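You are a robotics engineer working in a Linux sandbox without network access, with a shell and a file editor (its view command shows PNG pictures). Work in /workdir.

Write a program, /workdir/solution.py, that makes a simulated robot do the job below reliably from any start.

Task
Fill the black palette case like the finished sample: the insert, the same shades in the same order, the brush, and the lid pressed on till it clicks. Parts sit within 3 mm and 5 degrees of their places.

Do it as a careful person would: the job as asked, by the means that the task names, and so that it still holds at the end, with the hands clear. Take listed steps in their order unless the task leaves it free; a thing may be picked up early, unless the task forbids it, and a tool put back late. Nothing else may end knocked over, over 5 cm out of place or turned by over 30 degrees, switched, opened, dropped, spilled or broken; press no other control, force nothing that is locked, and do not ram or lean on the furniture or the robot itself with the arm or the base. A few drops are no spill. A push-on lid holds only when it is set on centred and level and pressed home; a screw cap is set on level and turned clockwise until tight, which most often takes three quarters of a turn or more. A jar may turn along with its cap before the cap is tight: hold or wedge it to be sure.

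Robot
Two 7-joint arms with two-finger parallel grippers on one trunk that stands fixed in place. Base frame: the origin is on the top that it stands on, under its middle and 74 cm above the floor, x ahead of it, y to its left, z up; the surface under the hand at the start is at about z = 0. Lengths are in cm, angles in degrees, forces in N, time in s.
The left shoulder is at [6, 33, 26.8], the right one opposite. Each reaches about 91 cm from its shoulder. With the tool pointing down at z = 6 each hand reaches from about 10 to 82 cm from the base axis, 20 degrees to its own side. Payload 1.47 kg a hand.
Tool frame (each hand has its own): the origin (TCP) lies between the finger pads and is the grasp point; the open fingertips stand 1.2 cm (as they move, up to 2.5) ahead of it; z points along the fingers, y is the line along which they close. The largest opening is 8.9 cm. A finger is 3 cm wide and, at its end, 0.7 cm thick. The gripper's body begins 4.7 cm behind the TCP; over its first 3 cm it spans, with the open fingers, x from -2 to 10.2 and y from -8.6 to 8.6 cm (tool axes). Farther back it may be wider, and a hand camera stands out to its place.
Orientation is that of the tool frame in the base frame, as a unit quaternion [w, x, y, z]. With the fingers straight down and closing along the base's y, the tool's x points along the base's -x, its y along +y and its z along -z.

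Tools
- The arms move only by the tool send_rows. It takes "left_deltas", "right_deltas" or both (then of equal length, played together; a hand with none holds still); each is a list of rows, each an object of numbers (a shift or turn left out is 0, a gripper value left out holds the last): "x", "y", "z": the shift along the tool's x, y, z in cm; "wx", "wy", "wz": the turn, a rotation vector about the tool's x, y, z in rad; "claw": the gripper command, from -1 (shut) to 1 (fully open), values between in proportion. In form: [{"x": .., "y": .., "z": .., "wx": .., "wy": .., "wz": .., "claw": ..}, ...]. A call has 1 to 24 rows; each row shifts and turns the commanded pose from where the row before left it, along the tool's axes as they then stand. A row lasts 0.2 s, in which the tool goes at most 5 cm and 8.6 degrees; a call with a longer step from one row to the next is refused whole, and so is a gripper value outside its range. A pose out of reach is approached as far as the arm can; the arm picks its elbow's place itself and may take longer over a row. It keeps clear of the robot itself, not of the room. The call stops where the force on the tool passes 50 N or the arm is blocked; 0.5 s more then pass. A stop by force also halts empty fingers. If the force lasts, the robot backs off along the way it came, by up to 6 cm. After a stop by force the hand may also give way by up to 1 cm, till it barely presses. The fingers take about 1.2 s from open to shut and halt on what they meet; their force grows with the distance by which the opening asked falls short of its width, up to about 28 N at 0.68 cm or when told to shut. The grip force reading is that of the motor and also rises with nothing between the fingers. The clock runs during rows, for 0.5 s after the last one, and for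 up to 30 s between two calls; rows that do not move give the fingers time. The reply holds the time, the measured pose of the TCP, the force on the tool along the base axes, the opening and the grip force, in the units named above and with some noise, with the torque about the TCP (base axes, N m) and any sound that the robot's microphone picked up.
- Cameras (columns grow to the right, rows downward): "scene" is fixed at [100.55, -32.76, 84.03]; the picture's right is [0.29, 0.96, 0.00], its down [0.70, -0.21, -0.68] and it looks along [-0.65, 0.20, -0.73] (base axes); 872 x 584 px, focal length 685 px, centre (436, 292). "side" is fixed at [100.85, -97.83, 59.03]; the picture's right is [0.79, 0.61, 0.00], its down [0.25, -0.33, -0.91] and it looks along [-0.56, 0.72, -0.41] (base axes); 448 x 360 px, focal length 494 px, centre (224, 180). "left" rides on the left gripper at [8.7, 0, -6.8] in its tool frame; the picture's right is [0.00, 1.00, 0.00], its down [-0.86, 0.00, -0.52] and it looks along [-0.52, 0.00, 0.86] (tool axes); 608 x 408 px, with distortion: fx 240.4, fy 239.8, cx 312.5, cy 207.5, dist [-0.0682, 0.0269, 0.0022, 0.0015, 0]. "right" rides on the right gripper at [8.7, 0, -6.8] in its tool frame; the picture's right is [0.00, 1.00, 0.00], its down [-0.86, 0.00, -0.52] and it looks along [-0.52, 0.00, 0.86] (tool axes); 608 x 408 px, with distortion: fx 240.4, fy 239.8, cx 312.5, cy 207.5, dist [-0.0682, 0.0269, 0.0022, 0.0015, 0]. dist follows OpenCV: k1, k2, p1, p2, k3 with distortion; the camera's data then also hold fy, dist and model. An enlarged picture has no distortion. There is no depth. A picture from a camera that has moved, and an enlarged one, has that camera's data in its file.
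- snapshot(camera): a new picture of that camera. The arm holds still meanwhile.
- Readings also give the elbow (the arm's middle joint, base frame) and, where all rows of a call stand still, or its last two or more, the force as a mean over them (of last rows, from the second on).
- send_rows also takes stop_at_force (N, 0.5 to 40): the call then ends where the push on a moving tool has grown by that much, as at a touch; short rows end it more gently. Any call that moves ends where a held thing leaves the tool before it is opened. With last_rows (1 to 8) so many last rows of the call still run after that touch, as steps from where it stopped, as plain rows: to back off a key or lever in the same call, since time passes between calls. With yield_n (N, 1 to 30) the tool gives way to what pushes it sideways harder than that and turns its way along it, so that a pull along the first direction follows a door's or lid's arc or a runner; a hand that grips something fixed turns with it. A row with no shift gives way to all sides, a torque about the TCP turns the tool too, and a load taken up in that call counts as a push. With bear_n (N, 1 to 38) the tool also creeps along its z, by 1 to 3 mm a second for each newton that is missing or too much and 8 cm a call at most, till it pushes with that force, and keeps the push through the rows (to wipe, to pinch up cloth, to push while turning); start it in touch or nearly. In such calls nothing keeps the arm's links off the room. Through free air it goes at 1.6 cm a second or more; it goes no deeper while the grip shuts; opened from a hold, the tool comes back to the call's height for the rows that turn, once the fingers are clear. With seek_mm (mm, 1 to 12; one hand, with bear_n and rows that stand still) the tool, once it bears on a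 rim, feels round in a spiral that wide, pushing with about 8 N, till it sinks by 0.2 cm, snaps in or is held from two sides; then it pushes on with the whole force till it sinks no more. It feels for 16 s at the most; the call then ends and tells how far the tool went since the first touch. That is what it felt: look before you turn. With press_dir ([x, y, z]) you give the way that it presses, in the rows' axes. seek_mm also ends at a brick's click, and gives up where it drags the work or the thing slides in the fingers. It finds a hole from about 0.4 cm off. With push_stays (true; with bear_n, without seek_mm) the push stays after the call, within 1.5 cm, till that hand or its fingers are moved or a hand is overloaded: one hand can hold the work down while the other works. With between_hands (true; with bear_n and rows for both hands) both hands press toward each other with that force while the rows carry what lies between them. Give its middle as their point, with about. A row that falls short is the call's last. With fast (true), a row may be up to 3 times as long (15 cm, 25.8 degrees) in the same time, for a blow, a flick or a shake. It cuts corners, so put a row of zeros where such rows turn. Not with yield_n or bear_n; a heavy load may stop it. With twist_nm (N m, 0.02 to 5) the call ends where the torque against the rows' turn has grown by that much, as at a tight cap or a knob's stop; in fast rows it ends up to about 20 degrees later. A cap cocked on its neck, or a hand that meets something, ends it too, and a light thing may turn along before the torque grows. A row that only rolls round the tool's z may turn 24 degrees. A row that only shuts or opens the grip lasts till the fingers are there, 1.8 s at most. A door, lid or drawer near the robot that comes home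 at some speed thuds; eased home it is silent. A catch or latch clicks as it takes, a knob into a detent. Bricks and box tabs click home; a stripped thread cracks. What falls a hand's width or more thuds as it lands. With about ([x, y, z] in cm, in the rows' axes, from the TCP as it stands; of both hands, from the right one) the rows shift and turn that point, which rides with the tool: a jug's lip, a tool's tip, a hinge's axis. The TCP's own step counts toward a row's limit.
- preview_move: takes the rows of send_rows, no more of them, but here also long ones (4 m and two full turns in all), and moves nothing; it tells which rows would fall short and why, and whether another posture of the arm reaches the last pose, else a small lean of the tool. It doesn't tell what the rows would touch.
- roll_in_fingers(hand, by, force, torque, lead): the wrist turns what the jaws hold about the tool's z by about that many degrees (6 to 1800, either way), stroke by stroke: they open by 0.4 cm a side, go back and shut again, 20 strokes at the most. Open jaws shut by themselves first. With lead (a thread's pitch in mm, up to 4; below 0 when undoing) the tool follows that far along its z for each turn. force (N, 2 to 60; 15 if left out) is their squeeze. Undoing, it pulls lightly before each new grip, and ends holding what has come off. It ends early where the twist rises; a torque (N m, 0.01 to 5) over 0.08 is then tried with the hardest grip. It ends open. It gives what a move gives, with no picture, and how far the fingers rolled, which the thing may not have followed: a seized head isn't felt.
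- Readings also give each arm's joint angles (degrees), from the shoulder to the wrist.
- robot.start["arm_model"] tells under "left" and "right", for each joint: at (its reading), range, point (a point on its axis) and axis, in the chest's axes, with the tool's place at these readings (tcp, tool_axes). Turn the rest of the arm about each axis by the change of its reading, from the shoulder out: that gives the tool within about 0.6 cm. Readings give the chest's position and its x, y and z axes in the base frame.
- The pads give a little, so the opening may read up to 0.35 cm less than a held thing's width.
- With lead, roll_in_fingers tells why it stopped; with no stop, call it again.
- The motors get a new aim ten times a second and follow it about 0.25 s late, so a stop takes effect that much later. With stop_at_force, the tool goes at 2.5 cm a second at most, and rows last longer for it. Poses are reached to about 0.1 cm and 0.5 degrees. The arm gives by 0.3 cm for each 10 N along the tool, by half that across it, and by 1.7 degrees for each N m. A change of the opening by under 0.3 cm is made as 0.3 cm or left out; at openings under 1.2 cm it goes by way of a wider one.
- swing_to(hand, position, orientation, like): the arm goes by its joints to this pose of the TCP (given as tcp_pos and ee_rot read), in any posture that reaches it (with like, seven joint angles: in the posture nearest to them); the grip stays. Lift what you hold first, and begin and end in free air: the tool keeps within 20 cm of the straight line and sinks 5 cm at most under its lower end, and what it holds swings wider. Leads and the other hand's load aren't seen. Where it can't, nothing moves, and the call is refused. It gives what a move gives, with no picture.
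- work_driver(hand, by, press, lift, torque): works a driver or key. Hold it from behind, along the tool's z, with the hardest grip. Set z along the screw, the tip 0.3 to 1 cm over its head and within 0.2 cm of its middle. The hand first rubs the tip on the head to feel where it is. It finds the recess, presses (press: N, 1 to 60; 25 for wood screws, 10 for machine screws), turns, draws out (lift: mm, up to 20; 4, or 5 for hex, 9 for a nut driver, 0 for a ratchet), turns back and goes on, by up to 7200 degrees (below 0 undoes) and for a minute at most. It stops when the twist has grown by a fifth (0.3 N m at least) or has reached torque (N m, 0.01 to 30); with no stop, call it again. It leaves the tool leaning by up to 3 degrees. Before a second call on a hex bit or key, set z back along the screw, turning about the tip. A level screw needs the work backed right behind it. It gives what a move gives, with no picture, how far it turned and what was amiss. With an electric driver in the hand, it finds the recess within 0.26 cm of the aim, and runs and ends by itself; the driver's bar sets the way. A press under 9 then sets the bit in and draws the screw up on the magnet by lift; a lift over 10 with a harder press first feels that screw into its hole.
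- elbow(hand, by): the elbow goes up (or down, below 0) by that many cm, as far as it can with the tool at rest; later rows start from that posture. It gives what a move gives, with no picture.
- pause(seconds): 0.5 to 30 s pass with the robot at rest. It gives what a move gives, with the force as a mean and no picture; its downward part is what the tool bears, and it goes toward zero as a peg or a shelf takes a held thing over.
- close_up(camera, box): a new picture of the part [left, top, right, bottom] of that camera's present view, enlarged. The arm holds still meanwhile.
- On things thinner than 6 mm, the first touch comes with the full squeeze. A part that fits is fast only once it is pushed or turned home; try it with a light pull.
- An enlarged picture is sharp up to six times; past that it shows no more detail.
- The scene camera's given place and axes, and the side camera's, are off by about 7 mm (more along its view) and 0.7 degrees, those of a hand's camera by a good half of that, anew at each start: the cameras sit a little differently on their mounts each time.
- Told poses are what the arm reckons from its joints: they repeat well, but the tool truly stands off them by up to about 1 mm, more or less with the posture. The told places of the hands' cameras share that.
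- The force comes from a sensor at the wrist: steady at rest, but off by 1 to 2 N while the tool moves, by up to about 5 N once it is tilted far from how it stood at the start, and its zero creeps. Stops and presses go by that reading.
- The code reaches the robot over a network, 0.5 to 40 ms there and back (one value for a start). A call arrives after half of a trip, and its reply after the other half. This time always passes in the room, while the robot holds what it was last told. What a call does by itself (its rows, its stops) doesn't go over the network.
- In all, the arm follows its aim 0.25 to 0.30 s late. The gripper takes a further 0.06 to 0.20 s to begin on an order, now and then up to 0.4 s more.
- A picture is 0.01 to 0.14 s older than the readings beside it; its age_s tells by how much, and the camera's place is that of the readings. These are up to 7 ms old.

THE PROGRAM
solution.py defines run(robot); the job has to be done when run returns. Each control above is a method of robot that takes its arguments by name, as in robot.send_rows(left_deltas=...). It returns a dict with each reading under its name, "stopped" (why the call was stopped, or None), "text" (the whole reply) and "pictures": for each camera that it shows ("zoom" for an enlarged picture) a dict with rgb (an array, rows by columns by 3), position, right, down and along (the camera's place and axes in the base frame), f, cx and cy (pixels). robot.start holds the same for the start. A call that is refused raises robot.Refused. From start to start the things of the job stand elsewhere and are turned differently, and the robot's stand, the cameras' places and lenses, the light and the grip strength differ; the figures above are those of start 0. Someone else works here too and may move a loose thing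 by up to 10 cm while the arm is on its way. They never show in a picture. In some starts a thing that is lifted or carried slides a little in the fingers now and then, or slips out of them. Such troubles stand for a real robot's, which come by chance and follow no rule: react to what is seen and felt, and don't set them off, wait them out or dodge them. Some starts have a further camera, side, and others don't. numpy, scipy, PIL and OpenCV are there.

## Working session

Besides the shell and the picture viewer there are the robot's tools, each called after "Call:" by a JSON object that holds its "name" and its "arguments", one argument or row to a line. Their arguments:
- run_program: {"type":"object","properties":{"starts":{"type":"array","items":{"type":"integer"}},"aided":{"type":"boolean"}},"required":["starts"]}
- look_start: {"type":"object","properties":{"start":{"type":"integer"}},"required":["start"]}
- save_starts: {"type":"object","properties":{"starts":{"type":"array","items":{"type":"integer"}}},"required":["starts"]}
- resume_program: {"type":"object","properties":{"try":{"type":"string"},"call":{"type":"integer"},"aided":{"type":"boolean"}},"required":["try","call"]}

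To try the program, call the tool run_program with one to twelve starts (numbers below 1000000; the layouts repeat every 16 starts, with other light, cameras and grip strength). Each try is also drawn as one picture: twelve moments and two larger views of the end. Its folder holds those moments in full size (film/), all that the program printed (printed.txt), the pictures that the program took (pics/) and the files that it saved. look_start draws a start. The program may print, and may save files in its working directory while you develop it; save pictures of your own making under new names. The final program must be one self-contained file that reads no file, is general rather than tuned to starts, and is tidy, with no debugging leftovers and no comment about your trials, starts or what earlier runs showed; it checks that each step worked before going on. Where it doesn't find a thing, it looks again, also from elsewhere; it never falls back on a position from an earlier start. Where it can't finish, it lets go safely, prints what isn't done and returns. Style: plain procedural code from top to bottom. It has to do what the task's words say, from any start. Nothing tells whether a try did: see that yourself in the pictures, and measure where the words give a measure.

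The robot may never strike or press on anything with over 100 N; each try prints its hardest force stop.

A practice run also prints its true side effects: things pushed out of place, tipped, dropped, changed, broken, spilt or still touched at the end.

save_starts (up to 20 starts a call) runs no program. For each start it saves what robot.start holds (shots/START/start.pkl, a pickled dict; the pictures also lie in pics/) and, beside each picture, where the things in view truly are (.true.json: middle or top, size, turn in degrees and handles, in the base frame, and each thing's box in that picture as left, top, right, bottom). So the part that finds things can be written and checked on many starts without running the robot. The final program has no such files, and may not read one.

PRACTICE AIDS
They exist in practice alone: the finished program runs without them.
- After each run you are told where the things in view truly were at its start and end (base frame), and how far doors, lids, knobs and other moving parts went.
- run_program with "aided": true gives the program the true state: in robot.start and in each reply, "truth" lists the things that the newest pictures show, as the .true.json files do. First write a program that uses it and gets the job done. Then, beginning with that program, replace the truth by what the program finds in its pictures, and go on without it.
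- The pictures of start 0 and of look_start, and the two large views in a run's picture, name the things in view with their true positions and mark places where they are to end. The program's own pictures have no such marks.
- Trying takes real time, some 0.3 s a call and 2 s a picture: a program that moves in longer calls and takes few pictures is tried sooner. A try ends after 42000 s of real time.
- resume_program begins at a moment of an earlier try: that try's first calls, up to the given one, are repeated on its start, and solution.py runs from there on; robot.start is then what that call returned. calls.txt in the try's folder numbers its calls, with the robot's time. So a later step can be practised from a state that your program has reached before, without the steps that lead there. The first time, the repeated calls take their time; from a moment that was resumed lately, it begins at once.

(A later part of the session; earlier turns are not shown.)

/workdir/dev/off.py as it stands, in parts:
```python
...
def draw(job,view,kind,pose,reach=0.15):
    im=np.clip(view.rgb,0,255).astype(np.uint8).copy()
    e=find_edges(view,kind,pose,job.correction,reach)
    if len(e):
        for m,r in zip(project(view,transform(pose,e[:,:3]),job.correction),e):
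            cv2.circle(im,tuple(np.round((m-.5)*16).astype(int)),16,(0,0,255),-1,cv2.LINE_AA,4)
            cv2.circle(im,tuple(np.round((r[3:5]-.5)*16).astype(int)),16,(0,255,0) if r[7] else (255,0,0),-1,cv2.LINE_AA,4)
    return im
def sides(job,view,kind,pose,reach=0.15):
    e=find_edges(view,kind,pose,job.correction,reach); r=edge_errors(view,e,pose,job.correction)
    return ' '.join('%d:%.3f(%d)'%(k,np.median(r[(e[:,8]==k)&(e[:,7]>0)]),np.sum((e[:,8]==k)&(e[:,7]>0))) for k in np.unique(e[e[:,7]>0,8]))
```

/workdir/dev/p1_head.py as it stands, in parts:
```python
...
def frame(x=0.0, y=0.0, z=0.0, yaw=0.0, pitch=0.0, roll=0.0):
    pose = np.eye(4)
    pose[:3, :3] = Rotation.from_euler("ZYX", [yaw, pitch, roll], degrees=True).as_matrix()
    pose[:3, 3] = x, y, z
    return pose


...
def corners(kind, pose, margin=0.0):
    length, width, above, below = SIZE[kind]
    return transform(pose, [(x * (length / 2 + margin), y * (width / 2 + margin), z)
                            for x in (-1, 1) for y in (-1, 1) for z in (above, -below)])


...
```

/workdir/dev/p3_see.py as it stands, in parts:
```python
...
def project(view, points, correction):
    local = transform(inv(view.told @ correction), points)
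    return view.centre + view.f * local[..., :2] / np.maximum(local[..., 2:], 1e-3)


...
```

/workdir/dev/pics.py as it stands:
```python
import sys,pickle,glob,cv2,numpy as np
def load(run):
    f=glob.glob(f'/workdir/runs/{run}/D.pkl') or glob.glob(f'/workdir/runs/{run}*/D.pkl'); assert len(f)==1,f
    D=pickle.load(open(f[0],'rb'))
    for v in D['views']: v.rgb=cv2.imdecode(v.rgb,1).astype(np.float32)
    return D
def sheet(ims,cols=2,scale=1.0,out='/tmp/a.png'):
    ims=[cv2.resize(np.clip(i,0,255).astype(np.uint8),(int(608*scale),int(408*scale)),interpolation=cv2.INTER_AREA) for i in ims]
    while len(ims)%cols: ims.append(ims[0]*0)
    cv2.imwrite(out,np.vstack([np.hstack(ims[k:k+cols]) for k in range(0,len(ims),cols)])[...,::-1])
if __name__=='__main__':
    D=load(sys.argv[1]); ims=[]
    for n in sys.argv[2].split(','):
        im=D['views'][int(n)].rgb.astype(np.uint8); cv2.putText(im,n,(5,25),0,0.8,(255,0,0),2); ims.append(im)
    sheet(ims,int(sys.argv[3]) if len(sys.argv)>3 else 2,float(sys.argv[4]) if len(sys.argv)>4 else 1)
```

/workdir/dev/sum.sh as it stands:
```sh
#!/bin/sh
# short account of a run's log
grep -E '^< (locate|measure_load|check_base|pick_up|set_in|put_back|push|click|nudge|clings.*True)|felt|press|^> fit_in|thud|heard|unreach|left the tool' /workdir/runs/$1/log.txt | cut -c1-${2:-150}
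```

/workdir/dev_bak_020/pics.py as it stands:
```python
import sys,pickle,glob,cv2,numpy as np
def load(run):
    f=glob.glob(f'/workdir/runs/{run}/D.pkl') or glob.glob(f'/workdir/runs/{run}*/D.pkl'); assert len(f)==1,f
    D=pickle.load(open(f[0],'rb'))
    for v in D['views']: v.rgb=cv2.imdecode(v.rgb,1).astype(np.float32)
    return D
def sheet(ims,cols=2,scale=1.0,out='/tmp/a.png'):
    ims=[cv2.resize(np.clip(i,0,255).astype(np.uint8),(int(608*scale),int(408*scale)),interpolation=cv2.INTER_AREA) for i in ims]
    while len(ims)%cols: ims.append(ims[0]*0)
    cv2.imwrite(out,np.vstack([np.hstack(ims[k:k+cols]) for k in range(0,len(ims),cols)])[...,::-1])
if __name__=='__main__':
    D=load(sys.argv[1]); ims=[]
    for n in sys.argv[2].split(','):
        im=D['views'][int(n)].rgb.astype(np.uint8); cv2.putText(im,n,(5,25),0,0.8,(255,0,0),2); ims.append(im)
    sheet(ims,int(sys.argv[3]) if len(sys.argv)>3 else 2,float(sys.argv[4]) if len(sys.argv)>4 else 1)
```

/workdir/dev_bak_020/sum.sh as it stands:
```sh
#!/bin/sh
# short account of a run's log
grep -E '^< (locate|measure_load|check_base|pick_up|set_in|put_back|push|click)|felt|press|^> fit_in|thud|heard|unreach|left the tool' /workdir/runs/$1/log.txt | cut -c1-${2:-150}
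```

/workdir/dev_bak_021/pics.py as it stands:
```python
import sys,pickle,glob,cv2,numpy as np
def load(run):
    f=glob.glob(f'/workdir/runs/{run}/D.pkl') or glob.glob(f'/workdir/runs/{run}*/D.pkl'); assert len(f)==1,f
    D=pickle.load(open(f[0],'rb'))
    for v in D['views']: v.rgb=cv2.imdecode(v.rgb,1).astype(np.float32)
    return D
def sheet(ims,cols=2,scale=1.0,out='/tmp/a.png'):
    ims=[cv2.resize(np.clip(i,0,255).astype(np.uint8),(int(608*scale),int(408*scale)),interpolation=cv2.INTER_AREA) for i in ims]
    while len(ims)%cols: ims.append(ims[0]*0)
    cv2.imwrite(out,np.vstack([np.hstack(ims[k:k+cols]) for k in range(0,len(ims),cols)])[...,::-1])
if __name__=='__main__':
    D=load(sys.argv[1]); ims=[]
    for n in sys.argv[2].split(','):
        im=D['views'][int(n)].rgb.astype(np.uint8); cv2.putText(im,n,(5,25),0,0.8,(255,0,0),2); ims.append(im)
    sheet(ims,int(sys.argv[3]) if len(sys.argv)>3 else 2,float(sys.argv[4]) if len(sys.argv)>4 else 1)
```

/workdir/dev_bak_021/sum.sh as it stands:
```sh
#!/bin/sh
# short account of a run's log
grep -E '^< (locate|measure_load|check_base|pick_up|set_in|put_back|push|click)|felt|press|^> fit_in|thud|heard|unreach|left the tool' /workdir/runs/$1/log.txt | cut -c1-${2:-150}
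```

```bash
cd /workdir; awk '/fit_in shade 2/{p=1} p{print} /t503/{exit}' runs/025_start5/log.txt | cut -c1-220 | sed -n '22,190p'
```

```text
  t302 send (44.58 -29.01 5.55 y-44.9 t0.0) {'stop_at_force': 4} err [ 0.05 -0.04  0.01] [ 0.   -0.   -0.13] F [0.5, -0.1, -0.2] w 3.95 
  t303 send (44.62 -29.02 5.30 y-44.8 t0.0) {'stop_at_force': 3} err [ 0.04 -0.04  0.06] [ 0.  -0.  -0.2] F [0.4, -0.5, -0.4] w 3.95 
  t304 send (44.63 -29.02 5.05 y-44.7 t0.0) {'stop_at_force': 3} err [ 0.03 -0.04 -0.03] [ 0.   -0.   -0.28] F [0.5, -0.3, -0.3] w 3.95 
  t306 send (44.63 -29.01 4.80 y-44.7 t0.0) {'stop_at_force': 3} err [ 0.05 -0.09  0.01] [ 0.   -0.   -0.36] F [0.5, -0.3, -0.2] w 3.95 
  t307 send (44.66 -28.99 4.55 y-44.6 t0.0) {'stop_at_force': 3} err [ 0.02 -0.05  0.02] [-0.11  0.04  0.08] F [0.5, -0.5, -0.3] w 3.95 
  open 1.80 -> 2.6 19.5 F [0.5, -0.4, 0.0] (44.61 -29.01 4.57 y-44.5 t0.1)
  t311 send (44.66 -28.99 6.05 y-44.6 t0.0)  err [ 0.04 -0.07  0.03] [-0.11  0.04  0.08] F [0.4, -0.6, -0.3] w 2.6 
< pick_up shade 2  True (-0.00 0.00 2.03 y0.0 t0.3) t311
> set_in shade 2
  t312 send (44.66 -28.99 7.54 y-44.6 t0.0)  err [ 0.07 -0.11 -0.01] [-0.11  0.04  0.08] F [0.5, -0.3, -0.4] w 2.6 
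  t313 send (39.52 -18.75 7.54 y-44.9 t0.0)  err [-5.39 -1.92  0.01] [-0.09 -0.21 -0.19] F [0.6, -0.3, -0.3] w 1.75 stopped in row 3 (right hand): the held thing left the tool; the commanded pose is now the measured one
< set_in shade 2 False  t313
> put_back 
  t314 send (41.96 -23.93 10.56 y-45.1 t0.2)  err [0.01 0.03 0.05] [-0.06  0.15  0.11] F [0.5, -0.3, -0.5] w 1.75 
< put_back  False  t314
> locate insert
  open 8.10 -> 8.07 0.0 F [0.6, -0.4, -0.3] (41.97 -23.91 10.58 y-45.0 t0.2)
  t319 send (39.14 -14.42 10.50 y-44.9 t0.0)  err [-0.02 -0.04  0.05] [-0.15 -0.06 -0.09] F [0.6, -0.4, -0.2] w 8.07 
  t321 send (39.14 -14.42 9.34 y-44.9 t0.0)  err [0.01 0.02 0.03] [-0.15 -0.06 -0.09] F [0.5, -0.3, -0.3] w 8.07 
    fit#35 insert [41] from (37.90 -16.01 2.46 y135.1 t0.2) -> (37.90 -16.00 2.45 y135.0 t0.1) q1.00
  t323 send (36.03 -17.53 9.33 y-44.9 t0.0)  err [ 0.05 -0.04  0.05] [-0.19 -0.17 -0.09] F [0.5, -0.5, 0.0] w 8.07 
    fit#36 insert [41, 42] from (37.90 -16.00 2.45 y135.0 t0.1) -> (37.89 -16.01 2.45 y135.1 t0.2) q1.00
< locate insert  (37.89 -16.01 2.45 y135.1 t0.2) off seat (-0.06 -0.01 0.03 y-0.0 t0.2) t324
> locate shade 2
  open 5.60 -> 5.55 0.0 F [0.7, -0.3, -0.2] (36.01 -17.49 9.36 y-45.0 t0.2)
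  t328 send (36.03 -17.53 10.50 y-44.9 t0.0)  err [-0.02  0.07  0.01] [-0.19 -0.17 -0.09] F [0.5, -0.4, -0.3] w 5.55 
  t329 send (43.21 -22.34 10.50 y-44.9 t0.0)  err [-0.11 -0.03  0.01] [-0.11  0.04 -0.13] F [0.4, -0.3, -0.3] w 5.55 
  t330 send (43.21 -22.34 8.18 y-44.9 t0.0)  err [ 0.01 -0.05  0.02] [-0.04 -0.11 -0.13] F [0.3, -0.5, -0.2] w 5.55 
    fit#37 pan [43] from (41.97 -23.93 1.30 y-45.1 t0.0) -> (41.90 -23.86 0.67 y-45.1 t11.5) q0.24
    shade [141. 114.  79.] [254. 231. 189.] 0.23 False
    cand pan 43 2.5
    cand pan 43 1.3
  t332 send (43.21 -22.34 8.77 y-44.9 t0.0)  err [ 0.01 -0.04 -0.  ] [-0.04 -0.11 -0.13] F [0.7, -0.5, -0.2] w 5.55 
  t337 send (40.73 -25.52 8.77 y135.1 t0.0)  err [ 0.01 -0.05 -0.  ] [0.15 0.06 0.23] F [0.8, -0.6, -0.1] w 5.55 
    fit#38 pan [44] from (41.97 -23.93 1.30 y-45.1 t0.0) -> (41.98 -23.94 1.31 y-45.1 t0.0) q0.01
    shade [108.  93.  82.] [254. 231. 189.] 0.17 True
    cand pan 44 2.5 0.52(41.6 -21.1 0)
    cand pan 44 1.3 0.59(42.5 -21.3 0)
    shade [238. 145. 168.] [254. 231. 189.] 0.30 False
    shade [237. 143. 167.] [254. 231. 189.] 0.30 False
  t344 send (37.43 -19.69 21.63 y-44.9 t14.0)  err [-0.06 -0.08  0.02] [-0.17 -0.24  0.08] F [0.5, -0.8, 0.4] w 5.55 
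    cand pan 45 2.5 0.98(44.5 -28.5 0) 0.97(41.8 -21.0 0) 0.96(53.8 -28.2 0) 0.95(49.6 -24.0 0) 0.95(54.5 -19.0 0) 0.95(48.7 -33.1 0) 0.74(43.7 -19.8 0) 0.55(35.2 -15.1 0) 0.53(37.3 -17.2 0)
    cand pan 45 1.3 0.98(44.6 -28.7 0) 0.97(41.6 -20.8 0) 0.97(54.2 -28.4 0) 0.97(49.9 -24.1 0) 0.96(55.1 -18.8 0) 0.95(49.0 -33.5 0) 0.82(43.9 -19.6 0) 0.53(36.2 -20.6 0) 0.51(38.8 -19.0 0)
    shade [253. 254. 225.] [254. 231. 189.] 0.12 False
    shade [253. 253. 225.] [254. 231. 189.] 0.12 False
    shade [253. 173. 198.] [254. 231. 189.] 0.25 False
    shade [253. 173. 198.] [254. 231. 189.] 0.25 False
    shade [150.  97.  74.] [254. 231. 189.] 0.31 False
    shade [ 96. 179. 110.] [254. 231. 189.] 0.49 False
    shade [253. 141.  70.] [254. 231. 189.] 0.66 False
    shade [150.  97.  74.] [254. 231. 189.] 0.31 False
    shade [ 96. 179. 110.] [254. 231. 189.] 0.49 False
    shade [253. 142.  70.] [254. 231. 189.] 0.66 False
    shade [ 88. 132. 226.] [254. 231. 189.] 0.84 False
    shade [ 88. 132. 226.] [254. 231. 189.] 0.84 False
    shade [253. 253. 253.] [254. 231. 189.] 0.21 False
    shade [253. 253. 253.] [254. 231. 189.] 0.21 False
    shade [252. 244. 229.] [254. 231. 189.] 0.14 False
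    shade [252. 245. 230.] [254. 231. 189.] 0.14 False
    shade [218. 190. 153.] [254. 231. 189.] 0.05 True
    shade [238. 206. 167.] [254. 231. 189.] 0.05 True
    shade [245. 238. 224.] [254. 231. 189.] 0.14 False
    shade [214. 187. 150.] [254. 231. 189.] 0.06 True
    shade [229. 200. 163.] [254. 231. 189.] 0.04 True
    shade [253. 254. 253.] [254. 231. 189.] 0.21 False
    shade [254. 253. 254.] [254. 231. 189.] 0.21 False
    shade [252. 247. 232.] [254. 231. 189.] 0.15 False
    shade [187. 161. 128.] [254. 231. 189.] 0.09 True
    shade [254. 253. 254.] [254. 231. 189.] 0.21 False
    shade [248. 236. 222.] [254. 231. 189.] 0.13 False
    shade [248. 241. 228.] [254. 231. 189.] 0.15 False
    shade [254. 253. 254.] [254. 231. 189.] 0.21 False
  t348 send (37.48 -19.02 8.18 y-44.9 t0.0)  err [ 0.01 -0.03  0.  ] [ 0.   -0.    0.13] F [0.4, -0.5, 0.0] w 5.55 
    fit#39 pan [46] from (36.24 -20.61 1.30 y0.0 t0.0) -> (36.42 -20.44 1.34 y0.0 t1.9) q0.05
    shade [211. 185. 150.] [254. 231. 189.] 0.05 True
    cand pan 46 2.5 0.61(39.8 -19.1 0) 0.54(37.7 -17.6 0) 0.48(41.7 -21.1 0)
    cand pan 46 1.3 0.67(39.5 -18.6 0) 0.53(37.7 -16.2 0) 0.52(41.4 -20.4 0)
    shade [254. 253. 251.] [254. 231. 189.] 0.20 False
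    shade [253. 253. 251.] [254. 231. 189.] 0.20 False
    shade [245. 233. 219.] [254. 231. 189.] 0.13 False
    shade [250. 239. 224.] [254. 231. 189.] 0.13 False
    shade [254. 168. 194.] [254. 231. 189.] 0.26 False
    shade [253. 168. 193.] [254. 231. 189.] 0.26 False
  t350 send (37.48 -19.02 9.74 y-44.9 t0.0)  err [-0.06  0.03  0.04] [-0.11  0.04  0.13] F [0.5, -0.4, -0.1] w 5.55 
  t355 send (35.00 -22.20 9.74 y135.1 t0.0)  err [ 0.08  0.04 -0.03] [0.09 0.21 0.34] F [0.5, -0.4, -0.1] w 5.55 
    fit#40 pan [47] from (36.24 -20.61 1.30 y0.0 t0.0) -> (36.53 -20.28 1.43 y0.0 t1.7) q0.05
    shade [216. 190. 155.] [254. 231. 189.] 0.04 True
    cand pan 47 2.5 0.81(38.8 -18.7 0) 0.55(36.6 -16.5 0)
    cand pan 47 1.3 0.63(39.7 -18.8 0) 0.55(37.6 -17.4 0) 0.47(36.8 -21.3 0) 0.46(34.6 -18.9 0)
    shade [253. 253. 250.] [254. 231. 189.] 0.20 False
    shade [253. 253. 250.] [254. 231. 189.] 0.20 False
    shade [235. 223. 211.] [254. 231. 189.] 0.13 False
    shade [238. 226. 212.] [254. 231. 189.] 0.13 False
    shade [229. 200. 162.] [254. 231. 189.] 0.04 True
    shade [208. 182. 147.] [254. 231. 189.] 0.06 True
    fit#41 pan [47] from (36.81 -21.30 1.30 y0.0 t0.0) -> (37.13 -20.88 1.38 y0.0 t0.1) q0.05
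    shade [217. 193. 159.] [254. 231. 189.] 0.04 True
    fit#42 pan [47] from (34.56 -18.90 1.30 y0.0 t0.0) -> (34.85 -18.61 1.44 y0.0 t1.2) q0.06
    shade [201. 177. 143.] [254. 231. 189.] 0.06 True
  t357 send (35.00 -22.20 10.50 y135.1 t0.0)  err [ 0.1  -0.05  0.02] [0.19 0.17 0.13] F [0.7, -0.3, -0.1] w 5.55 
  t362 send (48.27 -20.13 10.50 y-44.9 t0.0)  err [-0.03  0.04  0.02] [-0.06  0.15  0.23] F [0.4, -0.3, -0.2] w 5.55 
  t363 send (48.27 -20.13 9.38 y-44.9 t0.0)  err [0.   0.03 0.04] [-0.17  0.19  0.49] F [0.6, -0.3, 0.0] w 5.55 
    fit#43 pan [48] from (47.03 -21.72 2.50 y0.0 t0.0) -> (46.64 -21.86 2.53 y-0.1 t3.7) q0.05
    shade [187. 158. 121.] [254. 231. 189.] 0.12 True
    cand pan 48 2.5 0.77(49.7 -24.3 0) 0.63(47.9 -22.2 0) 0.50(43.9 -20.1 0)
    cand pan 48 1.3 0.77(49.1 -24.1 0) 0.67(43.1 -19.4 0) 0.63(47.4 -21.8 0) 0.48(46.4 -19.7 0)
    shade [ 91. 172. 105.] [254. 231. 189.] 0.50 False
    shade [ 90. 170. 104.] [254. 231. 189.] 0.50 False
    shade [253. 253. 242.] [254. 231. 189.] 0.17 False
    shade [231. 200. 161.] [254. 231. 189.] 0.05 True
    shade [254. 253. 246.] [254. 231. 189.] 0.18 False
    shade [139. 111.  80.] [254. 231. 189.] 0.21 False
    fit#44 pan [48] from (47.90 -22.17 2.50 y0.0 t0.0) -> (48.03 -22.09 2.79 y0.0 t2.6) q0.18
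    shade [230. 200. 160.] [254. 231. 189.] 0.05 True
  t370 send (45.79 -23.31 9.38 y135.1 t0.0)  err [ 0.07 -0.05  0.  ] [ 0.11 -0.04  0.23] F [0.6, -0.4, -0.2] w 5.55 
    fit#45 pan [49] from (47.03 -21.72 2.50 y0.0 t0.0) -> (47.27 -21.66 2.62 y-0.0 t0.6) q0.04
    shade [219. 188. 151.] [254. 231. 189.] 0.06 True
    cand pan 49 2.5 0.84(49.5 -24.2 0) 0.59(43.7 -19.6 0) 0.53(46.5 -21.5 0)
    cand pan 49 1.3 0.71(50.6 -24.6 0) 0.59(44.2 -19.8 0) 0.59(47.2 -21.7 0)
    shade [ 92. 174. 106.] [254. 231. 189.] 0.51 False
    shade [ 91. 174. 105.] [254. 231. 189.] 0.51 False
    shade [226. 214. 202.] [254. 231. 189.] 0.13 False
    shade [225. 214. 201.] [254. 231. 189.] 0.13 False
    shade [230. 200. 162.] [254. 231. 189.] 0.05 True
    fit#46 pan [49] from (47.16 -21.73 1.30 y0.0 t0.0) -> (47.30 -21.28 1.33 y0.0 t0.8) q0.06
    shade [232. 202. 164.] [254. 231. 189.] 0.04 True
  t373 send (46.50 -28.17 27.63 y135.1 t14.0)  err [ 0.01 -0.06  0.  ] [0.15 0.26 0.16] F [0.3, 0.0, -0.9] w 5.55 
    cand pan 50 2.5 0.98(44.8 -28.6 0) 0.96(41.8 -21.0 0) 0.94(49.6 -24.1 0) 0.93(53.8 -28.2 0) 0.91(54.5 -19.0 0) 0.89(48.8 -33.1 0) 0.72(43.7 -19.8 0) 0.56(47.2 -21.9 0) 0.52(35.9 -20.1 0)
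    cand pan 50 1.3 0.98(44.6 -28.7 0) 0.96(41.8 -20.9 0) 0.96(49.9 -24.0 0) 0.94(55.0 -18.9 0) 0.94(54.1 -28.4 0) 0.93(49.0 -33.5 0) 0.80(43.9 -19.7 0) 0.57(47.3 -21.8 0) 0.56(35.6 -19.8 0)
    shade [254. 254. 226.] [254. 231. 189.] 0.12 False
    shade [253. 253. 226.] [254. 231. 189.] 0.12 False
    shade [253. 177. 203.] [254. 231. 189.] 0.24 False
    shade [ 99. 185. 114.] [254. 231. 189.] 0.49 False
    shade [253. 177. 203.] [254. 231. 189.] 0.24 False
    shade [253. 142.  70.] [254. 231. 189.] 0.66 False
    shade [154. 100.  76.] [254. 231. 189.] 0.31 False
    shade [ 99. 185. 114.] [254. 231. 189.] 0.49 False
    shade [ 90. 134. 229.] [254. 231. 189.] 0.84 False
    shade [154. 100.  77.] [254. 231. 189.] 0.31 False
    shade [253. 141.  70.] [254. 231. 189.] 0.66 False
    shade [ 90. 134. 229.] [254. 231. 189.] 0.84 False
    shade [254. 253. 254.] [254. 231. 189.] 0.21 False
    shade [254. 253. 253.] [254. 231. 189.] 0.21 False
    shade [248. 216. 174.] [254. 231. 189.] 0.04 True
    shade [220. 191. 154.] [254. 231. 189.] 0.05 True
    shade [254. 254. 254.] [254. 231. 189.] 0.21 False
    shade [232. 203. 166.] [254. 231. 189.] 0.04 True
    shade [215. 188. 151.] [254. 231. 189.] 0.06 True
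    shade [253. 254. 253.] [254. 231. 189.] 0.21 False
    shade [251. 244. 231.] [254. 231. 189.] 0.15 False
    shade [254. 253. 254.] [254. 231. 189.] 0.21 False
    shade [253. 250. 235.] [254. 231. 189.] 0.15 False
    shade [227. 198. 161.] [254. 231. 189.] 0.04 True
    shade [254. 253. 253.] [254. 231. 189.] 0.21 False
    shade [253. 247. 236.] [254. 231. 189.] 0.16 False
    shade [244. 234. 222.] [254. 231. 189.] 0.14 False
    shade [176. 170. 168.] [254. 231. 189.] 0.19 False
  t381 send (48.56 -20.20 10.50 y-44.9 t0.0)  err [-0.06  0.05  0.02] [0.04 0.11 0.34] F [0.5, -0.4, -0.2] w 5.55 
  t382 send (48.56 -20.20 8.18 y-44.9 t0.0)  err [0.06 0.03 0.03] [0.04 0.11 0.34] F [0.4, -0.4, -0.3] w 5.55 
    fit#47 pan [51] from (47.32 -21.79 1.30 y0.0 t0.0) -> (47.44 -21.94 1.75 y0.1 t6.0) q0.19
    shade [245. 212. 171.] [254. 231. 189.] 0.05 True
    cand pan 51 2.5 0.88(49.5 -23.9 0) 0.63(48.0 -22.3 0) 0.47(47.1 -20.2 0)
    cand pan 51 1.3 0.89(49.2 -23.7 0) 0.70(47.4 -21.9 0) 0.52(46.5 -19.7 0)
    shade [ 91. 174. 105.] [254. 231. 189.] 0.51 False
    shade [ 92. 174. 106.] [254. 231. 189.] 0.50 False
    shade [246. 212. 172.] [254. 231. 189.] 0.05 True
    shade [133. 107.  77.] [254. 231. 189.] 0.21 False
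    shade [131. 105.  80.] [254. 231. 189.] 0.19 False
    fit#48 pan [51] from (47.38 -21.93 1.30 y0.0 t0.0) -> (47.48 -21.93 1.78 y0.1 t5.8) q0.18
```

```bash
cd /workdir; for s in 3 4 7; do echo "=== $s"; dev/sum.sh 025_start$s 130 | grep -vE 'press|measure_load.*True|check_base.*True|pick_up.*True' | head -70; done
```

```text
=== 3
< locate case  (37.80 -16.01 1.85 y135.2 t0.3) t46
< touch_down  True felt 0.14 t58
> fit_in insert
< locate case  (37.81 -15.99 1.99 y135.2 t0.2) t134
< locate insert  (25.07 0.92 1.99 y135.2 t0.3) t147
< set_in insert True  t188
< locate insert  (37.91 -15.97 2.85 y135.0 t0.6) off seat (-0.06 -0.08 0.43 y-0.1 t0.6) t198
< touch_down  True felt 0.44 t211
< push_insert_home  True  t221
> fit_in shade 1
< locate insert  (37.88 -15.98 2.40 y135.2 t0.1) off seat (-0.04 -0.05 -0.01 y0.0 t0.1) t228
< locate shade 1  (52.66 -37.18 2.53 y-0.0 t0.2) t239
< set_in shade 1 True  t276
< locate shade 1  (41.76 -20.95 2.42 y135.2 t0.2) off seat (-0.13 -0.03 0.02 y-0.0 t0.2) t282
> fit_in shade 2
< locate insert  (37.88 -15.98 2.41 y135.2 t0.2) off seat (-0.04 -0.06 -0.00 y0.0 t0.2) t290
< locate shade 2  (44.55 -29.05 2.54 y-0.0 t0.3) t301
< set_in shade 2 True  t338
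< locate shade 2  (39.52 -18.81 2.43 y135.2 t0.2) off seat (-0.11 0.05 0.04 y-0.0 t0.2) t345
> fit_in shade 3
< locate insert  (37.88 -15.98 2.40 y135.2 t0.3) off seat (-0.04 -0.06 -0.01 y0.0 t0.3) t351
< locate shade 3  (62.57 -27.29 2.53 y-0.0 t0.2) t361
< set_in shade 3 True  t398
< locate shade 3  (37.29 -16.54 2.47 y135.2 t0.2) off seat (0.02 -0.00 0.08 y-0.0 t0.2) t405
> fit_in shade 4
< locate insert  (37.88 -15.99 2.39 y135.2 t0.2) off seat (-0.04 -0.05 -0.03 y0.1 t0.2) t411
< locate shade 4  (54.46 -19.18 2.64 y-0.0 t0.2) t422
< set_in shade 4 True  t460
< locate shade 4  (35.07 -14.37 2.41 y135.2 t0.2) off seat (0.07 0.06 0.02 y0.0 t0.2) t466
> fit_in shade 5
< locate insert  (37.87 -15.98 2.43 y135.2 t0.1) off seat (-0.03 -0.05 0.02 y0.0 t0.1) t473
< locate shade 5  (53.58 -28.19 2.50 y-0.0 t0.3) t483
< set_in shade 5 True  t523
< locate shade 5  (33.00 -12.18 2.48 y134.8 t0.3) off seat (-0.02 -0.08 0.08 y0.0 t0.3) t533
> fit_in brush
< locate insert  (37.89 -15.96 2.40 y135.1 t0.1) off seat (-0.03 -0.08 -0.01 y-0.0 t0.1) t544
< locate brush  (30.76 6.57 2.16 y135.2 t0.1) t557
< set_in brush True  t597
< locate brush  (38.91 -14.75 2.35 y135.5 t1.9) off seat (0.21 0.00 0.11 y0.4 t1.9) t609
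< touch_down  True felt 0.05 t622
< touch_down  True felt 0.08 t636
> fit_in lid
< locate insert  (37.83 -16.06 2.39 y135.2 t0.1) off seat (-0.06 0.03 -0.02 y0.0 t0.1) t646
< locate lid  (15.69 -9.57 1.47 y65.5 t0.2) t658
< set_in lid True  t704
< locate lid  (37.69 -16.03 2.77 y135.4 t0.4) off seat (0.11 0.09 0.43 y0.2 t0.4) t712
< touch_down  True felt 0.15 t724
< click_lid_shut  True  t735
< put_back  False  t735
=== 4
< locate case  (37.74 -16.07 1.92 y135.0 t0.3) t46
< touch_down  True felt 0.07 t60
> fit_in insert
< locate case  (37.78 -16.05 1.97 y135.1 t0.3) t134
< locate insert  (19.10 5.81 1.98 y-65.9 t0.3) t146
< set_in insert True  t190
< locate insert  (37.77 -16.09 2.92 y135.0 t0.1) off seat (-0.02 0.03 0.52 y-0.1 t0.1) t196
< touch_down  True felt 0.50 t208
< push_insert_home  True  t219
> fit_in shade 1
< locate insert  (37.86 -16.11 2.38 y135.0 t0.3) off seat (-0.10 -0.02 -0.03 y-0.1 t0.3) t226
< locate shade 1  (52.55 -37.23 2.45 y-0.0 t0.1) t236
< set_in shade 1 True  t272
< locate shade 1  (41.68 -21.10 2.45 y135.0 t0.2) off seat (-0.11 0.07 0.07 y-0.0 t0.2) t279
> fit_in shade 2
< locate insert  (37.84 -16.11 2.39 y135.0 t0.9) off seat (-0.09 0.00 -0.02 y-0.1 t0.9) t288
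< locate shade 2  (44.48 -29.16 2.56 y-0.0 t0.2) t298
< set_in shade 2 True  t336
< locate shade 2  (39.46 -18.83 2.43 y134.9 t0.2) off seat (-0.00 0.00 0.05 y-0.0 t0.2) t343
> fit_in shade 3
< locate insert  (37.88 -16.10 2.37 y135.0 t0.3) off seat (-0.11 -0.04 -0.03 y-0.1 t0.3) t349
< locate shade 3  (62.47 -27.36 2.51 y-0.0 t0.1) t359
< set_in shade 3 True  t398
< locate shade 3  (37.27 -16.69 2.41 y135.0 t0.1) off seat (0.01 0.04 0.03 y-0.0 t0.1) t405
> fit_in shade 4
< locate insert  (37.88 -16.10 2.40 y135.0 t0.2) off seat (-0.11 -0.03 0.00 y-0.0 t0.2) t411
< locate shade 4  (54.33 -19.22 2.45 y-0.0 t0.1) t420
< set_in shade 4 True  t458
< locate shade 4  (35.14 -14.51 2.39 y135.0 t0.2) off seat (0.01 -0.02 0.00 y-0.0 t0.2) t464
> fit_in shade 5
< locate insert  (37.89 -16.08 2.40 y135.0 t0.1) off seat (-0.10 -0.06 0.00 y-0.1 t0.1) t471
< locate shade 5  (53.48 -28.26 2.45 y-0.0 t0.1) t480
< set_in shade 5 True  t522
< locate shade 5  (32.97 -12.27 2.52 y135.0 t0.2) off seat (0.03 -0.01 0.13 y-0.0 t0.2) t533
> fit_in brush
< locate insert  (37.91 -16.07 2.42 y135.0 t0.1) off seat (-0.10 -0.08 0.02 y-0.1 t0.1) t542
< locate brush  (30.72 6.54 2.17 y135.1 t0.5) t555
< set_in brush True  t592
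< locate brush  (39.24 -15.09 2.78 y135.1 t2.3) off seat (-0.21 -0.05 0.55 y0.1 t2.3) t603
< touch_down  True felt 0.08 t617
< touch_down  True felt 0.07 t631
> fit_in lid
< locate insert  (37.91 -16.07 2.44 y135.0 t0.1) off seat (-0.11 -0.08 0.03 y-0.1 t0.1) t640
< locate lid  (15.57 -11.24 1.45 y89.1 t0.3) t652
< set_in lid True  t702
< locate lid  (37.91 -16.05 2.65 y135.2 t0.6) off seat (0.02 0.00 0.32 y0.2 t0.6) t710
< touch_down  True felt 0.20 t723
< click_lid_shut  True  t734
< put_back  False  t734
=== 7
< locate case  (37.62 -16.16 1.96 y135.1 t0.1) t49
< touch_down  True felt 0.05 t63
> fit_in insert
< locate case  (37.60 -16.15 1.99 y135.1 t0.2) t138
< locate insert  (23.96 5.34 2.05 y-40.9 t0.4) t151
< set_in insert True  t196
< locate insert  (37.65 -16.13 2.92 y135.1 t0.2) off seat (-0.02 -0.05 0.48 y-0.0 t0.2) t202
< touch_down  True felt 0.53 t215
< push_insert_home  True  t228
> fit_in shade 1
< locate insert  (37.61 -16.12 2.40 y135.2 t0.2) off seat (0.02 -0.02 -0.03 y0.0 t0.2) t234
< locate shade 1  (52.49 -37.36 2.61 y0.0 t0.1) t244
< set_in shade 1 True  t280
< locate shade 1  (41.46 -21.14 2.44 y135.1 t0.1) off seat (-0.13 0.03 0.03 y-0.0 t0.1) t286
> fit_in shade 2
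< locate insert  (37.62 -16.12 2.40 y135.2 t0.0) off seat (0.02 -0.03 -0.03 y0.1 t0.0) t295
< locate shade 2  (44.31 -29.20 2.52 y-0.0 t0.0) t304
< set_in shade 2 True  t343
< locate shade 2  (39.21 -18.88 2.44 y135.1 t0.1) off seat (-0.01 -0.00 0.03 y-0.0 t0.1) t349
> fit_in shade 3
< locate insert  (37.60 -16.12 2.44 y135.2 t0.6) off seat (0.03 -0.02 0.00 y0.1 t0.6) t356
< locate shade 3  (62.38 -27.48 2.64 y0.0 t0.1) t366
< set_in shade 3 True  t404
< locate shade 3  (37.06 -16.70 2.44 y135.2 t0.2) off seat (0.01 -0.03 0.02 y-0.0 t0.2) t410
> fit_in shade 4
< locate insert  (37.60 -16.12 2.42 y135.2 t0.2) off seat (0.02 -0.02 -0.01 y0.1 t0.2) t417
< locate shade 4  (54.23 -19.30 2.54 y0.0 t0.5) t426
< set_in shade 4 True  t463
< locate shade 4  (34.88 -14.48 2.39 y135.2 t0.0) off seat (0.04 -0.06 -0.03 y0.0 t0.0) t469
> fit_in shade 5
< locate insert  (37.64 -16.09 2.41 y135.1 t0.1) off seat (0.01 -0.07 -0.02 y0.0 t0.1) t476
< locate shade 5  (53.35 -28.32 2.46 y0.0 t0.1) t485
< set_in shade 5 True  t526
< locate shade 5  (32.64 -12.29 2.44 y135.1 t0.3) off seat (0.13 0.07 0.03 y-0.0 t0.3) t537
> fit_in brush
< locate insert  (37.63 -16.16 2.44 y135.2 t0.5) off seat (-0.02 -0.01 0.01 y0.1 t0.5) t545
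< locate brush  (30.62 6.44 2.19 y135.0 t0.5) t560
< set_in brush True  t596
< locate brush  (38.85 -15.03 2.45 y134.9 t0.2) off seat (-0.04 -0.02 0.20 y-0.4 t0.2) t654
< touch_down  True felt 0.09 t672
< touch_down  True felt 0.06 t686
> fit_in lid
< locate insert  (37.69 -16.05 2.40 y135.1 t0.1) off seat (0.01 -0.14 -0.03 y0.0 t0.1) t694
< locate lid  (18.20 -5.88 1.47 y135.1 t0.5) t729
< set_in lid True  t776
< locate lid  (37.68 -16.05 2.74 y135.2 t1.6) off seat (0.02 -0.01 0.37 y0.1 t1.6) t783
< touch_down  True felt 0.17 t797
< click_lid_shut  True  t807
< put_back  False  t807
```

```bash
cd /workdir; cat dev/off.py dev/refit.py dev/multi.py dev/build.sh dev/ed.py; ls runs/*/D.pkl | wc -l; awk '/set_in brush True/{p=1} p{print} /pick_up lid/{exit}' runs/025_start7/log.txt | grep -v ' send ' | cut -c1-200 | head -70
```

```text
import sys,pickle,glob,time
sys.path.insert(0,'/workdir/dev')
from pics import load,sheet
exec(''.join(open(f'/workdir/dev/{n}.py').read() for n in ('p1_head','p2_move','p3_see','p4_find')))
LAST=[]
np.set_printoptions(suppress=True,linewidth=200,precision=2)
def show(p): return '(%.2f %.2f %.2f y%.1f t%.1f)'%(*p[:3,3],heading(p),lean(p))
def draw(job,view,kind,pose,reach=0.15):
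    im=np.clip(view.rgb,0,255).astype(np.uint8).copy()
    e=find_edges(view,kind,pose,job.correction,reach)
    if len(e):
        for m,r in zip(project(view,transform(pose,e[:,:3]),job.correction),e):
            cv2.circle(im,tuple(np.round((m-.5)*16).astype(int)),16,(0,0,255),-1,cv2.LINE_AA,4)
            cv2.circle(im,tuple(np.round((r[3:5]-.5)*16).astype(int)),16,(0,255,0) if r[7] else (255,0,0),-1,cv2.LINE_AA,4)
    return im
def sides(job,view,kind,pose,reach=0.15):
    e=find_edges(view,kind,pose,job.correction,reach); r=edge_errors(view,e,pose,job.correction)
    return ' '.join('%d:%.3f(%d)'%(k,np.median(r[(e[:,8]==k)&(e[:,7]>0)]),np.sum((e[:,8]==k)&(e[:,7]>0))) for k in np.unique(e[e[:,7]>0,8]))
# refit all logged fits of one kind:  refit.py kind run...
exec(open('/workdir/dev/off.py').read())
kind=sys.argv[1]
for run in sys.argv[2:]:
    D=load(run); done=set()
    for i,(ns,k,guess,p,q,corr,screens,a,kw) in enumerate(D['fits']):
        if k!=kind or len(ns)>1: continue
        v=D['views'][ns[0]]; v.screens=screens[0]; job=SimpleNamespace(correction=corr)
        p2,q2=fit_part(job,[v],k,guess,*a,**kw)
        print(run,i,ns,'from',show(guess),'was',show(p),'%.2f'%q,'now',show(p2),'%.2f'%q2, powder_colour(v,p2,corr).round() if k=='pan' else '')
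import sys; sys.path.insert(0,'/workdir/dev')
from pics import *
ims=[]; cache={}
for a in sys.argv[3:]:
    r,ns=a.split(':'); D=cache.setdefault(r,None) or load(r); cache[r]=D
    for n in ns.split(','):
        im=D['views'][int(n)].rgb.astype(np.uint8); cv2.putText(im,r[-7:]+':'+n,(5,25),0,0.8,(255,0,0),2); ims.append(im)
sheet(ims,int(sys.argv[1]),float(sys.argv[2]))
#!/bin/sh
cd /workdir; cat dev/p1_head.py dev/p2_move.py dev/p3_see.py dev/p4_find.py dev/p5_look.py dev/p6_work.py "$@" > solution.py; python3 -m py_compile solution.py && rm -rf __pycache__
def sub(f, a, b):
    f='/workdir/dev/'+f+'.py'; s=open(f).read(); assert s.count(a)==1,(f,a,s.count(a)); open(f,'w').write(s.replace(a,b))
def block(f, start, end, new):
    f='/workdir/dev/'+f+'.py'; s=open(f).read(); assert s.count(start)==1,(f,start); i=s.index(start); j=s.index(end,i) if end else len(s); open(f,'w').write(s[:i]+new+s[j:])
42
< set_in brush True  t596
> locate brush
  open 3.65 -> 3.69 0.1 F [0.7, 0.5, -0.4] (38.93 -14.97 7.90 y135.6 t0.4)
    fit#81 brush [80] from (38.81 -15.02 2.26 y135.3 t0.0) -> (39.05 -15.07 3.19 y135.1 t0.8) q0.31
    cand brush 80 2.1 0.42(37.7 -11.8 129) 0.28(38.8 -15.0 138) 0.27(43.6 -17.7 -39)
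    cand brush 80 1.3 0.38(37.7 -11.9 129) 0.33(35.8 -10.0 129) 0.27(44.9 -19.1 -39)
    fit#82 brush [80] from (37.73 -11.82 2.11 y129.0 t0.0) -> (37.57 -11.78 2.19 y132.7 t0.0) q0.14
    fit#83 brush [80] from (35.77 -9.97 1.31 y129.0 t0.0) -> (35.60 -9.95 2.06 y136.5 t1.4) q0.30
    fit#84 brush [80] from (38.78 -14.97 2.11 y138.0 t0.0) -> (39.09 -14.99 2.95 y135.3 t0.7) q0.33
    fit#85 brush [81] from (38.81 -15.02 2.26 y135.3 t0.0) -> (38.80 -15.02 2.52 y134.9 t0.1) q0.59
    cand brush 81 2.1 0.49(38.8 -14.9 135) 0.25(32.4 -14.9 141)
    cand brush 81 1.3 0.44(39.4 -15.3 138) 0.27(31.0 -13.8 138)
    fit#86 brush [81] from (38.81 -14.90 2.11 y135.0 t0.0) -> (38.83 -15.03 2.43 y134.9 t0.0) q0.59
    fit#87 brush [81] from (31.01 -13.76 1.31 y138.0 t0.0) -> (31.06 -13.73 1.22 y135.1 t0.0) q0.17
    fit#88 brush [81] from (32.36 -14.90 2.11 y141.0 t0.0) -> (32.70 -15.12 1.88 y139.0 t0.0) q0.31
    cand brush 82 2.1 0.95(39.0 -15.1 135) 0.28(42.8 -16.7 -39) 0.28(37.7 -12.5 120)
    cand brush 82 1.3 0.90(39.2 -15.2 135) 0.29(42.8 -16.7 -39) 0.27(37.7 -12.5 120)
    fit#89 brush [83] from (39.02 -15.09 2.11 y135.0 t0.0) -> (38.96 -14.87 2.94 y135.3 t0.8) q0.31
    cand brush 83 2.1 0.41(37.7 -11.7 129) 0.30(44.1 -19.1 -30) 0.29(39.2 -13.2 129)
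    cand brush 83 1.3 0.42(37.5 -11.7 129) 0.31(35.6 -9.7 129) 0.27(43.5 -17.7 -39)
    fit#90 brush [83] from (37.51 -11.66 1.31 y129.0 t0.0) -> (37.35 -11.63 1.46 y132.9 t0.1) q0.16
    fit#91 brush [83] from (35.56 -9.71 1.31 y129.0 t0.0) -> (35.27 -9.80 1.06 y131.7 t0.4) q0.15
    fit#92 brush [83] from (44.12 -19.07 2.11 y-30.0 t0.0) -> (44.01 -19.04 2.33 y-32.0 t0.2) q0.12
    fit#93 brush [84] from (39.02 -15.09 2.11 y135.0 t0.0) -> (38.85 -15.03 2.40 y134.8 t0.1) q0.58
    cand brush 84 2.1 0.49(38.8 -14.9 138) 0.29(31.1 -13.7 138) 0.25(36.1 -10.8 120)
    cand brush 84 1.3 0.40(39.5 -15.4 138) 0.28(31.1 -13.9 138)
    fit#94 brush [84] from (38.79 -14.90 2.11 y138.0 t0.0) -> (38.82 -15.02 2.47 y134.9 t0.0) q0.58
    fit#95 brush [84] from (31.14 -13.70 2.11 y138.0 t0.0) -> (31.18 -13.67 2.05 y135.1 t0.0) q0.17
    fit#96 brush [84] from (36.09 -10.85 2.11 y120.0 t0.0) -> (35.96 -10.60 1.78 y121.1 t0.6) q0.32
    fit#97 brush [85] from (42.75 -16.69 1.31 y-39.0 t0.0) -> (42.75 -17.29 1.61 y-34.6 t0.1) q0.51
    cand brush 85 2.1 0.28(42.1 -23.4 -135) 0.26(42.0 -16.3 132) 0.26(36.6 -23.4 -48)
    cand brush 85 1.3 0.28(35.0 -22.9 -48) 0.26(41.5 -16.2 132)
    fit#98 brush [85] from (35.02 -22.92 1.31 y-48.0 t0.0) -> (35.21 -22.69 1.12 y-44.8 t0.2) q0.13
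    fit#99 brush [85] from (42.11 -23.37 2.11 y-135.0 t0.0) -> (42.15 -23.23 2.15 y-134.8 t0.1) q0.62
    fit#100 brush [85] from (41.96 -16.32 2.11 y132.0 t0.0) -> (41.55 -15.94 2.25 y135.3 t0.3) q0.77
    fit#101 brush [85, 86] from (41.55 -15.94 2.25 y135.3 t0.3) -> (41.61 -15.91 2.42 y135.1 t0.3) q0.39
    fit#102 brush [87] from (42.75 -16.69 1.31 y-39.0 t0.0) -> (42.80 -16.85 1.01 y-39.8 t0.3) q0.14
    cand brush 87 2.1 0.94(39.0 -15.2 135)
    cand brush 87 1.3 1.01(39.6 -15.5 135) 0.27(38.0 -14.0 132) 0.27(38.1 -20.8 -48)
    fit#103 brush [87] from (39.64 -15.53 1.31 y135.0 t0.0) -> (38.90 -15.07 2.33 y134.9 t0.3) q0.93
    fit#104 brush [87] from (37.99 -14.03 1.31 y132.0 t0.0) -> (38.00 -14.18 2.20 y135.2 t0.7) q0.22
    fit#105 brush [87] from (38.14 -20.78 1.31 y-48.0 t0.0) -> (38.18 -20.91 0.95 y-48.5 t0.1) q0.14
    fit#106 brush [87, 88] from (38.90 -15.07 2.33 y134.9 t0.3) -> (38.85 -15.03 2.45 y134.9 t0.2) q0.89
< locate brush  (38.85 -15.03 2.45 y134.9 t0.2) off seat (-0.04 -0.02 0.20 y-0.4 t0.2) t654
> brush_lies_low 
> touch_down 
  open 0.00 -> 0.0 22.9 F [0.4, 0.1, 0.1] (41.01 -17.16 6.77 y-44.7 t0.3)
< touch_down  True felt 0.09 t672
> touch_down 
  open 0.00 -> 0.0 22.3 F [0.6, 0.0, -0.5] (36.66 -12.90 6.82 y-45.0 t0.3)
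< touch_down  True felt 0.06 t686
< brush_lies_low  True  t687
< fit_in brush   t687
> fit_in lid
> locate insert
  open 8.10 -> 8.13 0.0 F [0.3, -0.4, -0.7] (36.68 -12.88 8.08 y-45.1 t0.3)
    fit#107 insert [89] from (37.69 -16.14 2.46 y135.3 t0.5) -> (37.70 -16.04 2.42 y135.1 t0.2) q1.00
    fit#108 insert [89, 90] from (37.70 -16.04 2.42 y135.1 t0.2) -> (37.69 -16.05 2.40 y135.1 t0.1) q1.00
< locate insert  (37.69 -16.05 2.40 y135.1 t0.1) off seat (0.01 -0.14 -0.03 y0.0 t0.1) t694
> locate lid
  open 8.80 -> 8.85 0.0 F [0.5, -0.1, -0.7] (35.66 -16.82 8.09 y-45.0 t0.2)
    fit#109 lid [91] from (18.17 -5.89 1.26 y136.0 t0.0) -> (18.22 -5.86 1.46 y135.2 t1.7) q0.55
    cand lid 91 1.3 0.48(18.1 -5.8 134) 0.16(19.6 -7.3 136) 0.15(16.2 -3.9 134)
    cand lid 91 2.4 0.23(17.1 -5.1 134) 0.12(21.0 -1.3 134)
    fit#110 lid [91] from (18.13 -5.82 1.26 y134.0 t0.0) -> (18.22 -5.86 1.46 y135.2 t1.7) q0.55
    fit#111 lid [91] from (17.14 -5.08 2.41 y134.0 t0.0) -> (18.22 -5.86 1.46 y135.2 t1.7) q0.55
    fit#112 lid [91] from (19.63 -7.32 1.26 y136.0 t0.0) -> (19.69 -7.30 1.28 y135.5 t1.5) q0.16
    fit#113 lid [92] from (18.17 -5.89 1.26 y136.0 t0.0) -> (18.21 -5.91 1.56 y135.0 t0.5) q0.57
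    cand lid 92 1.3 0.47(18.2 -5.9 134) 0.16(16.9 -4.4 134) 0.15(20.3 -8.0 134)
    cand lid 92 2.4 0.26(18.3 -5.8 134)
```

```bash
cd /workdir; python3 dev/multi.py 3 0.8 025_start7:80,81,87,88,91,92; awk '/> locate lid/{p=1} p{print} /pick_up lid/{exit}' runs/025_start7/log.txt | grep -v ' send ' | cut -c1-200 | tail -12
```

```text
    fit#116 lid [92] from (20.30 -8.04 1.26 y134.0 t0.0) -> (20.27 -7.99 1.50 y135.3 t0.8) q0.26
    cand lid 93 1.3 0.47(18.1 -5.9 134)
    cand lid 93 2.4 0.27(18.1 -6.0 134) 0.12(20.5 -8.2 136) 0.12(16.8 -4.5 134)
    fit#117 lid [94] from (18.10 -5.90 1.26 y134.0 t0.0) -> (18.22 -5.86 1.47 y135.2 t2.0) q0.60
    cand lid 94 1.3 0.50(18.1 -5.9 136) 0.16(19.6 -7.3 136) 0.15(16.2 -3.8 134)
    cand lid 94 2.4 0.22(17.2 -5.1 134) 0.13(21.2 -1.4 134)
    fit#118 lid [94] from (18.14 -5.93 1.26 y136.0 t0.0) -> (18.22 -5.86 1.47 y135.3 t2.0) q0.60
    fit#119 lid [94] from (17.17 -5.15 2.41 y134.0 t0.0) -> (18.22 -5.85 1.47 y135.3 t2.0) q0.60
    fit#120 lid [94] from (19.64 -7.28 1.26 y136.0 t0.0) -> (19.66 -7.31 1.35 y135.3 t0.9) q0.17
    fit#121 lid [94, 95] from (18.22 -5.86 1.47 y135.2 t2.0) -> (18.20 -5.88 1.47 y135.1 t0.5) q0.63
< locate lid  (18.20 -5.88 1.47 y135.1 t0.5) t729
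> pick_up lid 
```

View /tmp/a.png

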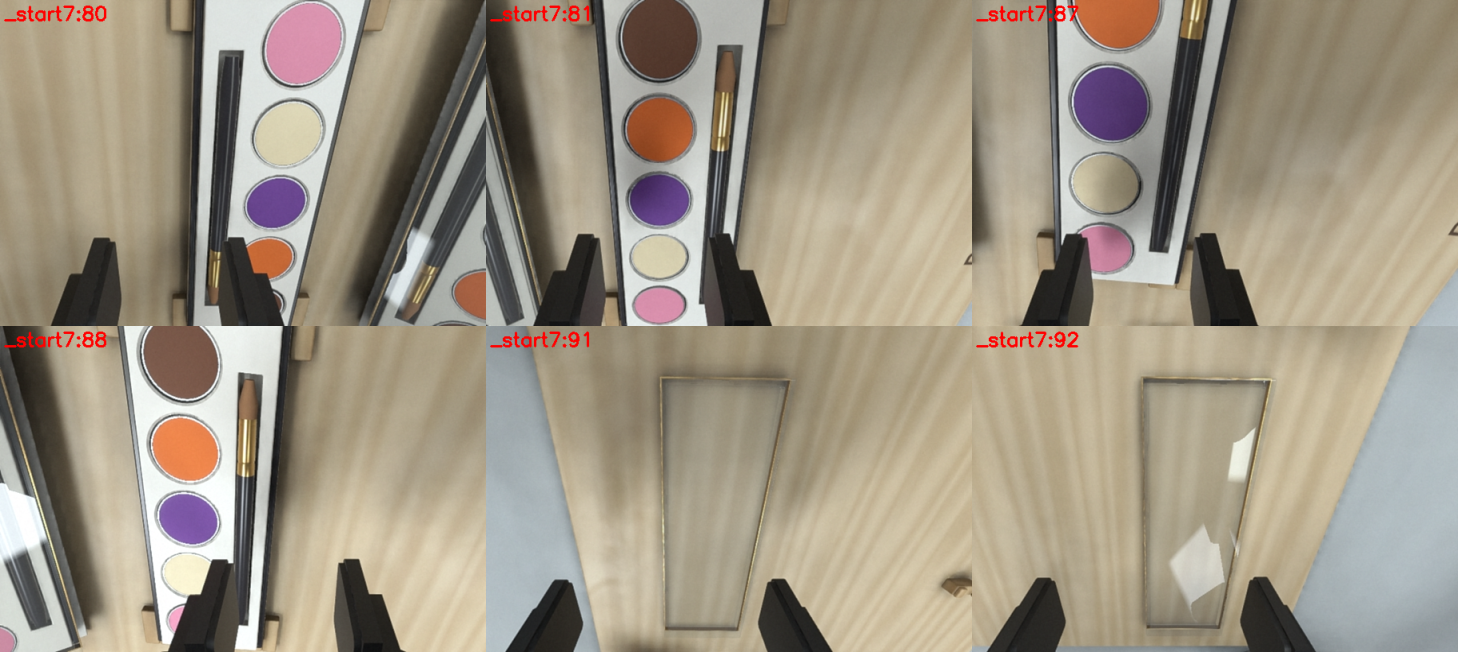

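```bash
cd /workdir; cat > /tmp/t.py <<'E'
exec(open('/workdir/dev/off.py').read())
D=load('025_start7'); ims=[]
for i,crop in ((109,None),(113,None),(81,None),(85,None)):
    ns,k,guess,p,q,corr,screens,a,kw=D['fits'][i]
    v=D['views'][ns[0]]; v.screens=screens[0]; job=SimpleNamespace(correction=corr)
    if k=='brush': p=frame(38.85,-15.03,2.28,135)
    print(i,k,q,v.rgb.shape,sides(job,v,k,p,0.2))
    im=draw(job,v,k,p,0.2)
    px=project(v,corners(k,p,0.6),corr); x0,y0=np.maximum(px.min(0).astype(int),0); x1,y1=px.max(0).astype(int)
    for I in (im,v.rgb.astype(np.uint8)):
        c=I[y0:y1,x0:x1]; ims.append(cv2.resize(c,None,fx=900/c.shape[0],fy=900/c.shape[0],interpolation=cv2.INTER_CUBIC))
cv2.imwrite('/tmp/a.png',np.hstack(ims[:4])[...,::-1]);cv2.imwrite('/tmp/b.png',np.hstack(ims[4:])[...,::-1])
E
python3 /tmp/t.py
```

```text
109 lid 0.5486111111111112 (410, 608, 3) 0:-0.001(18) 1:-0.005(3) 2:0.002(17) 3:-0.000(36)
113 lid 0.5659722222222222 (410, 608, 3) 0:-0.007(10) 1:0.008(18) 2:0.003(35) 3:-0.007(23)
81 brush 0.3148148148148148 (410, 608, 3) 0:0.148(28) 1:-0.076(27) 3:0.054(9)
85 brush 0.5873015873015872 (410, 608, 3) 0:0.184(22) 1:-0.006(25) 2:0.045(9)
```

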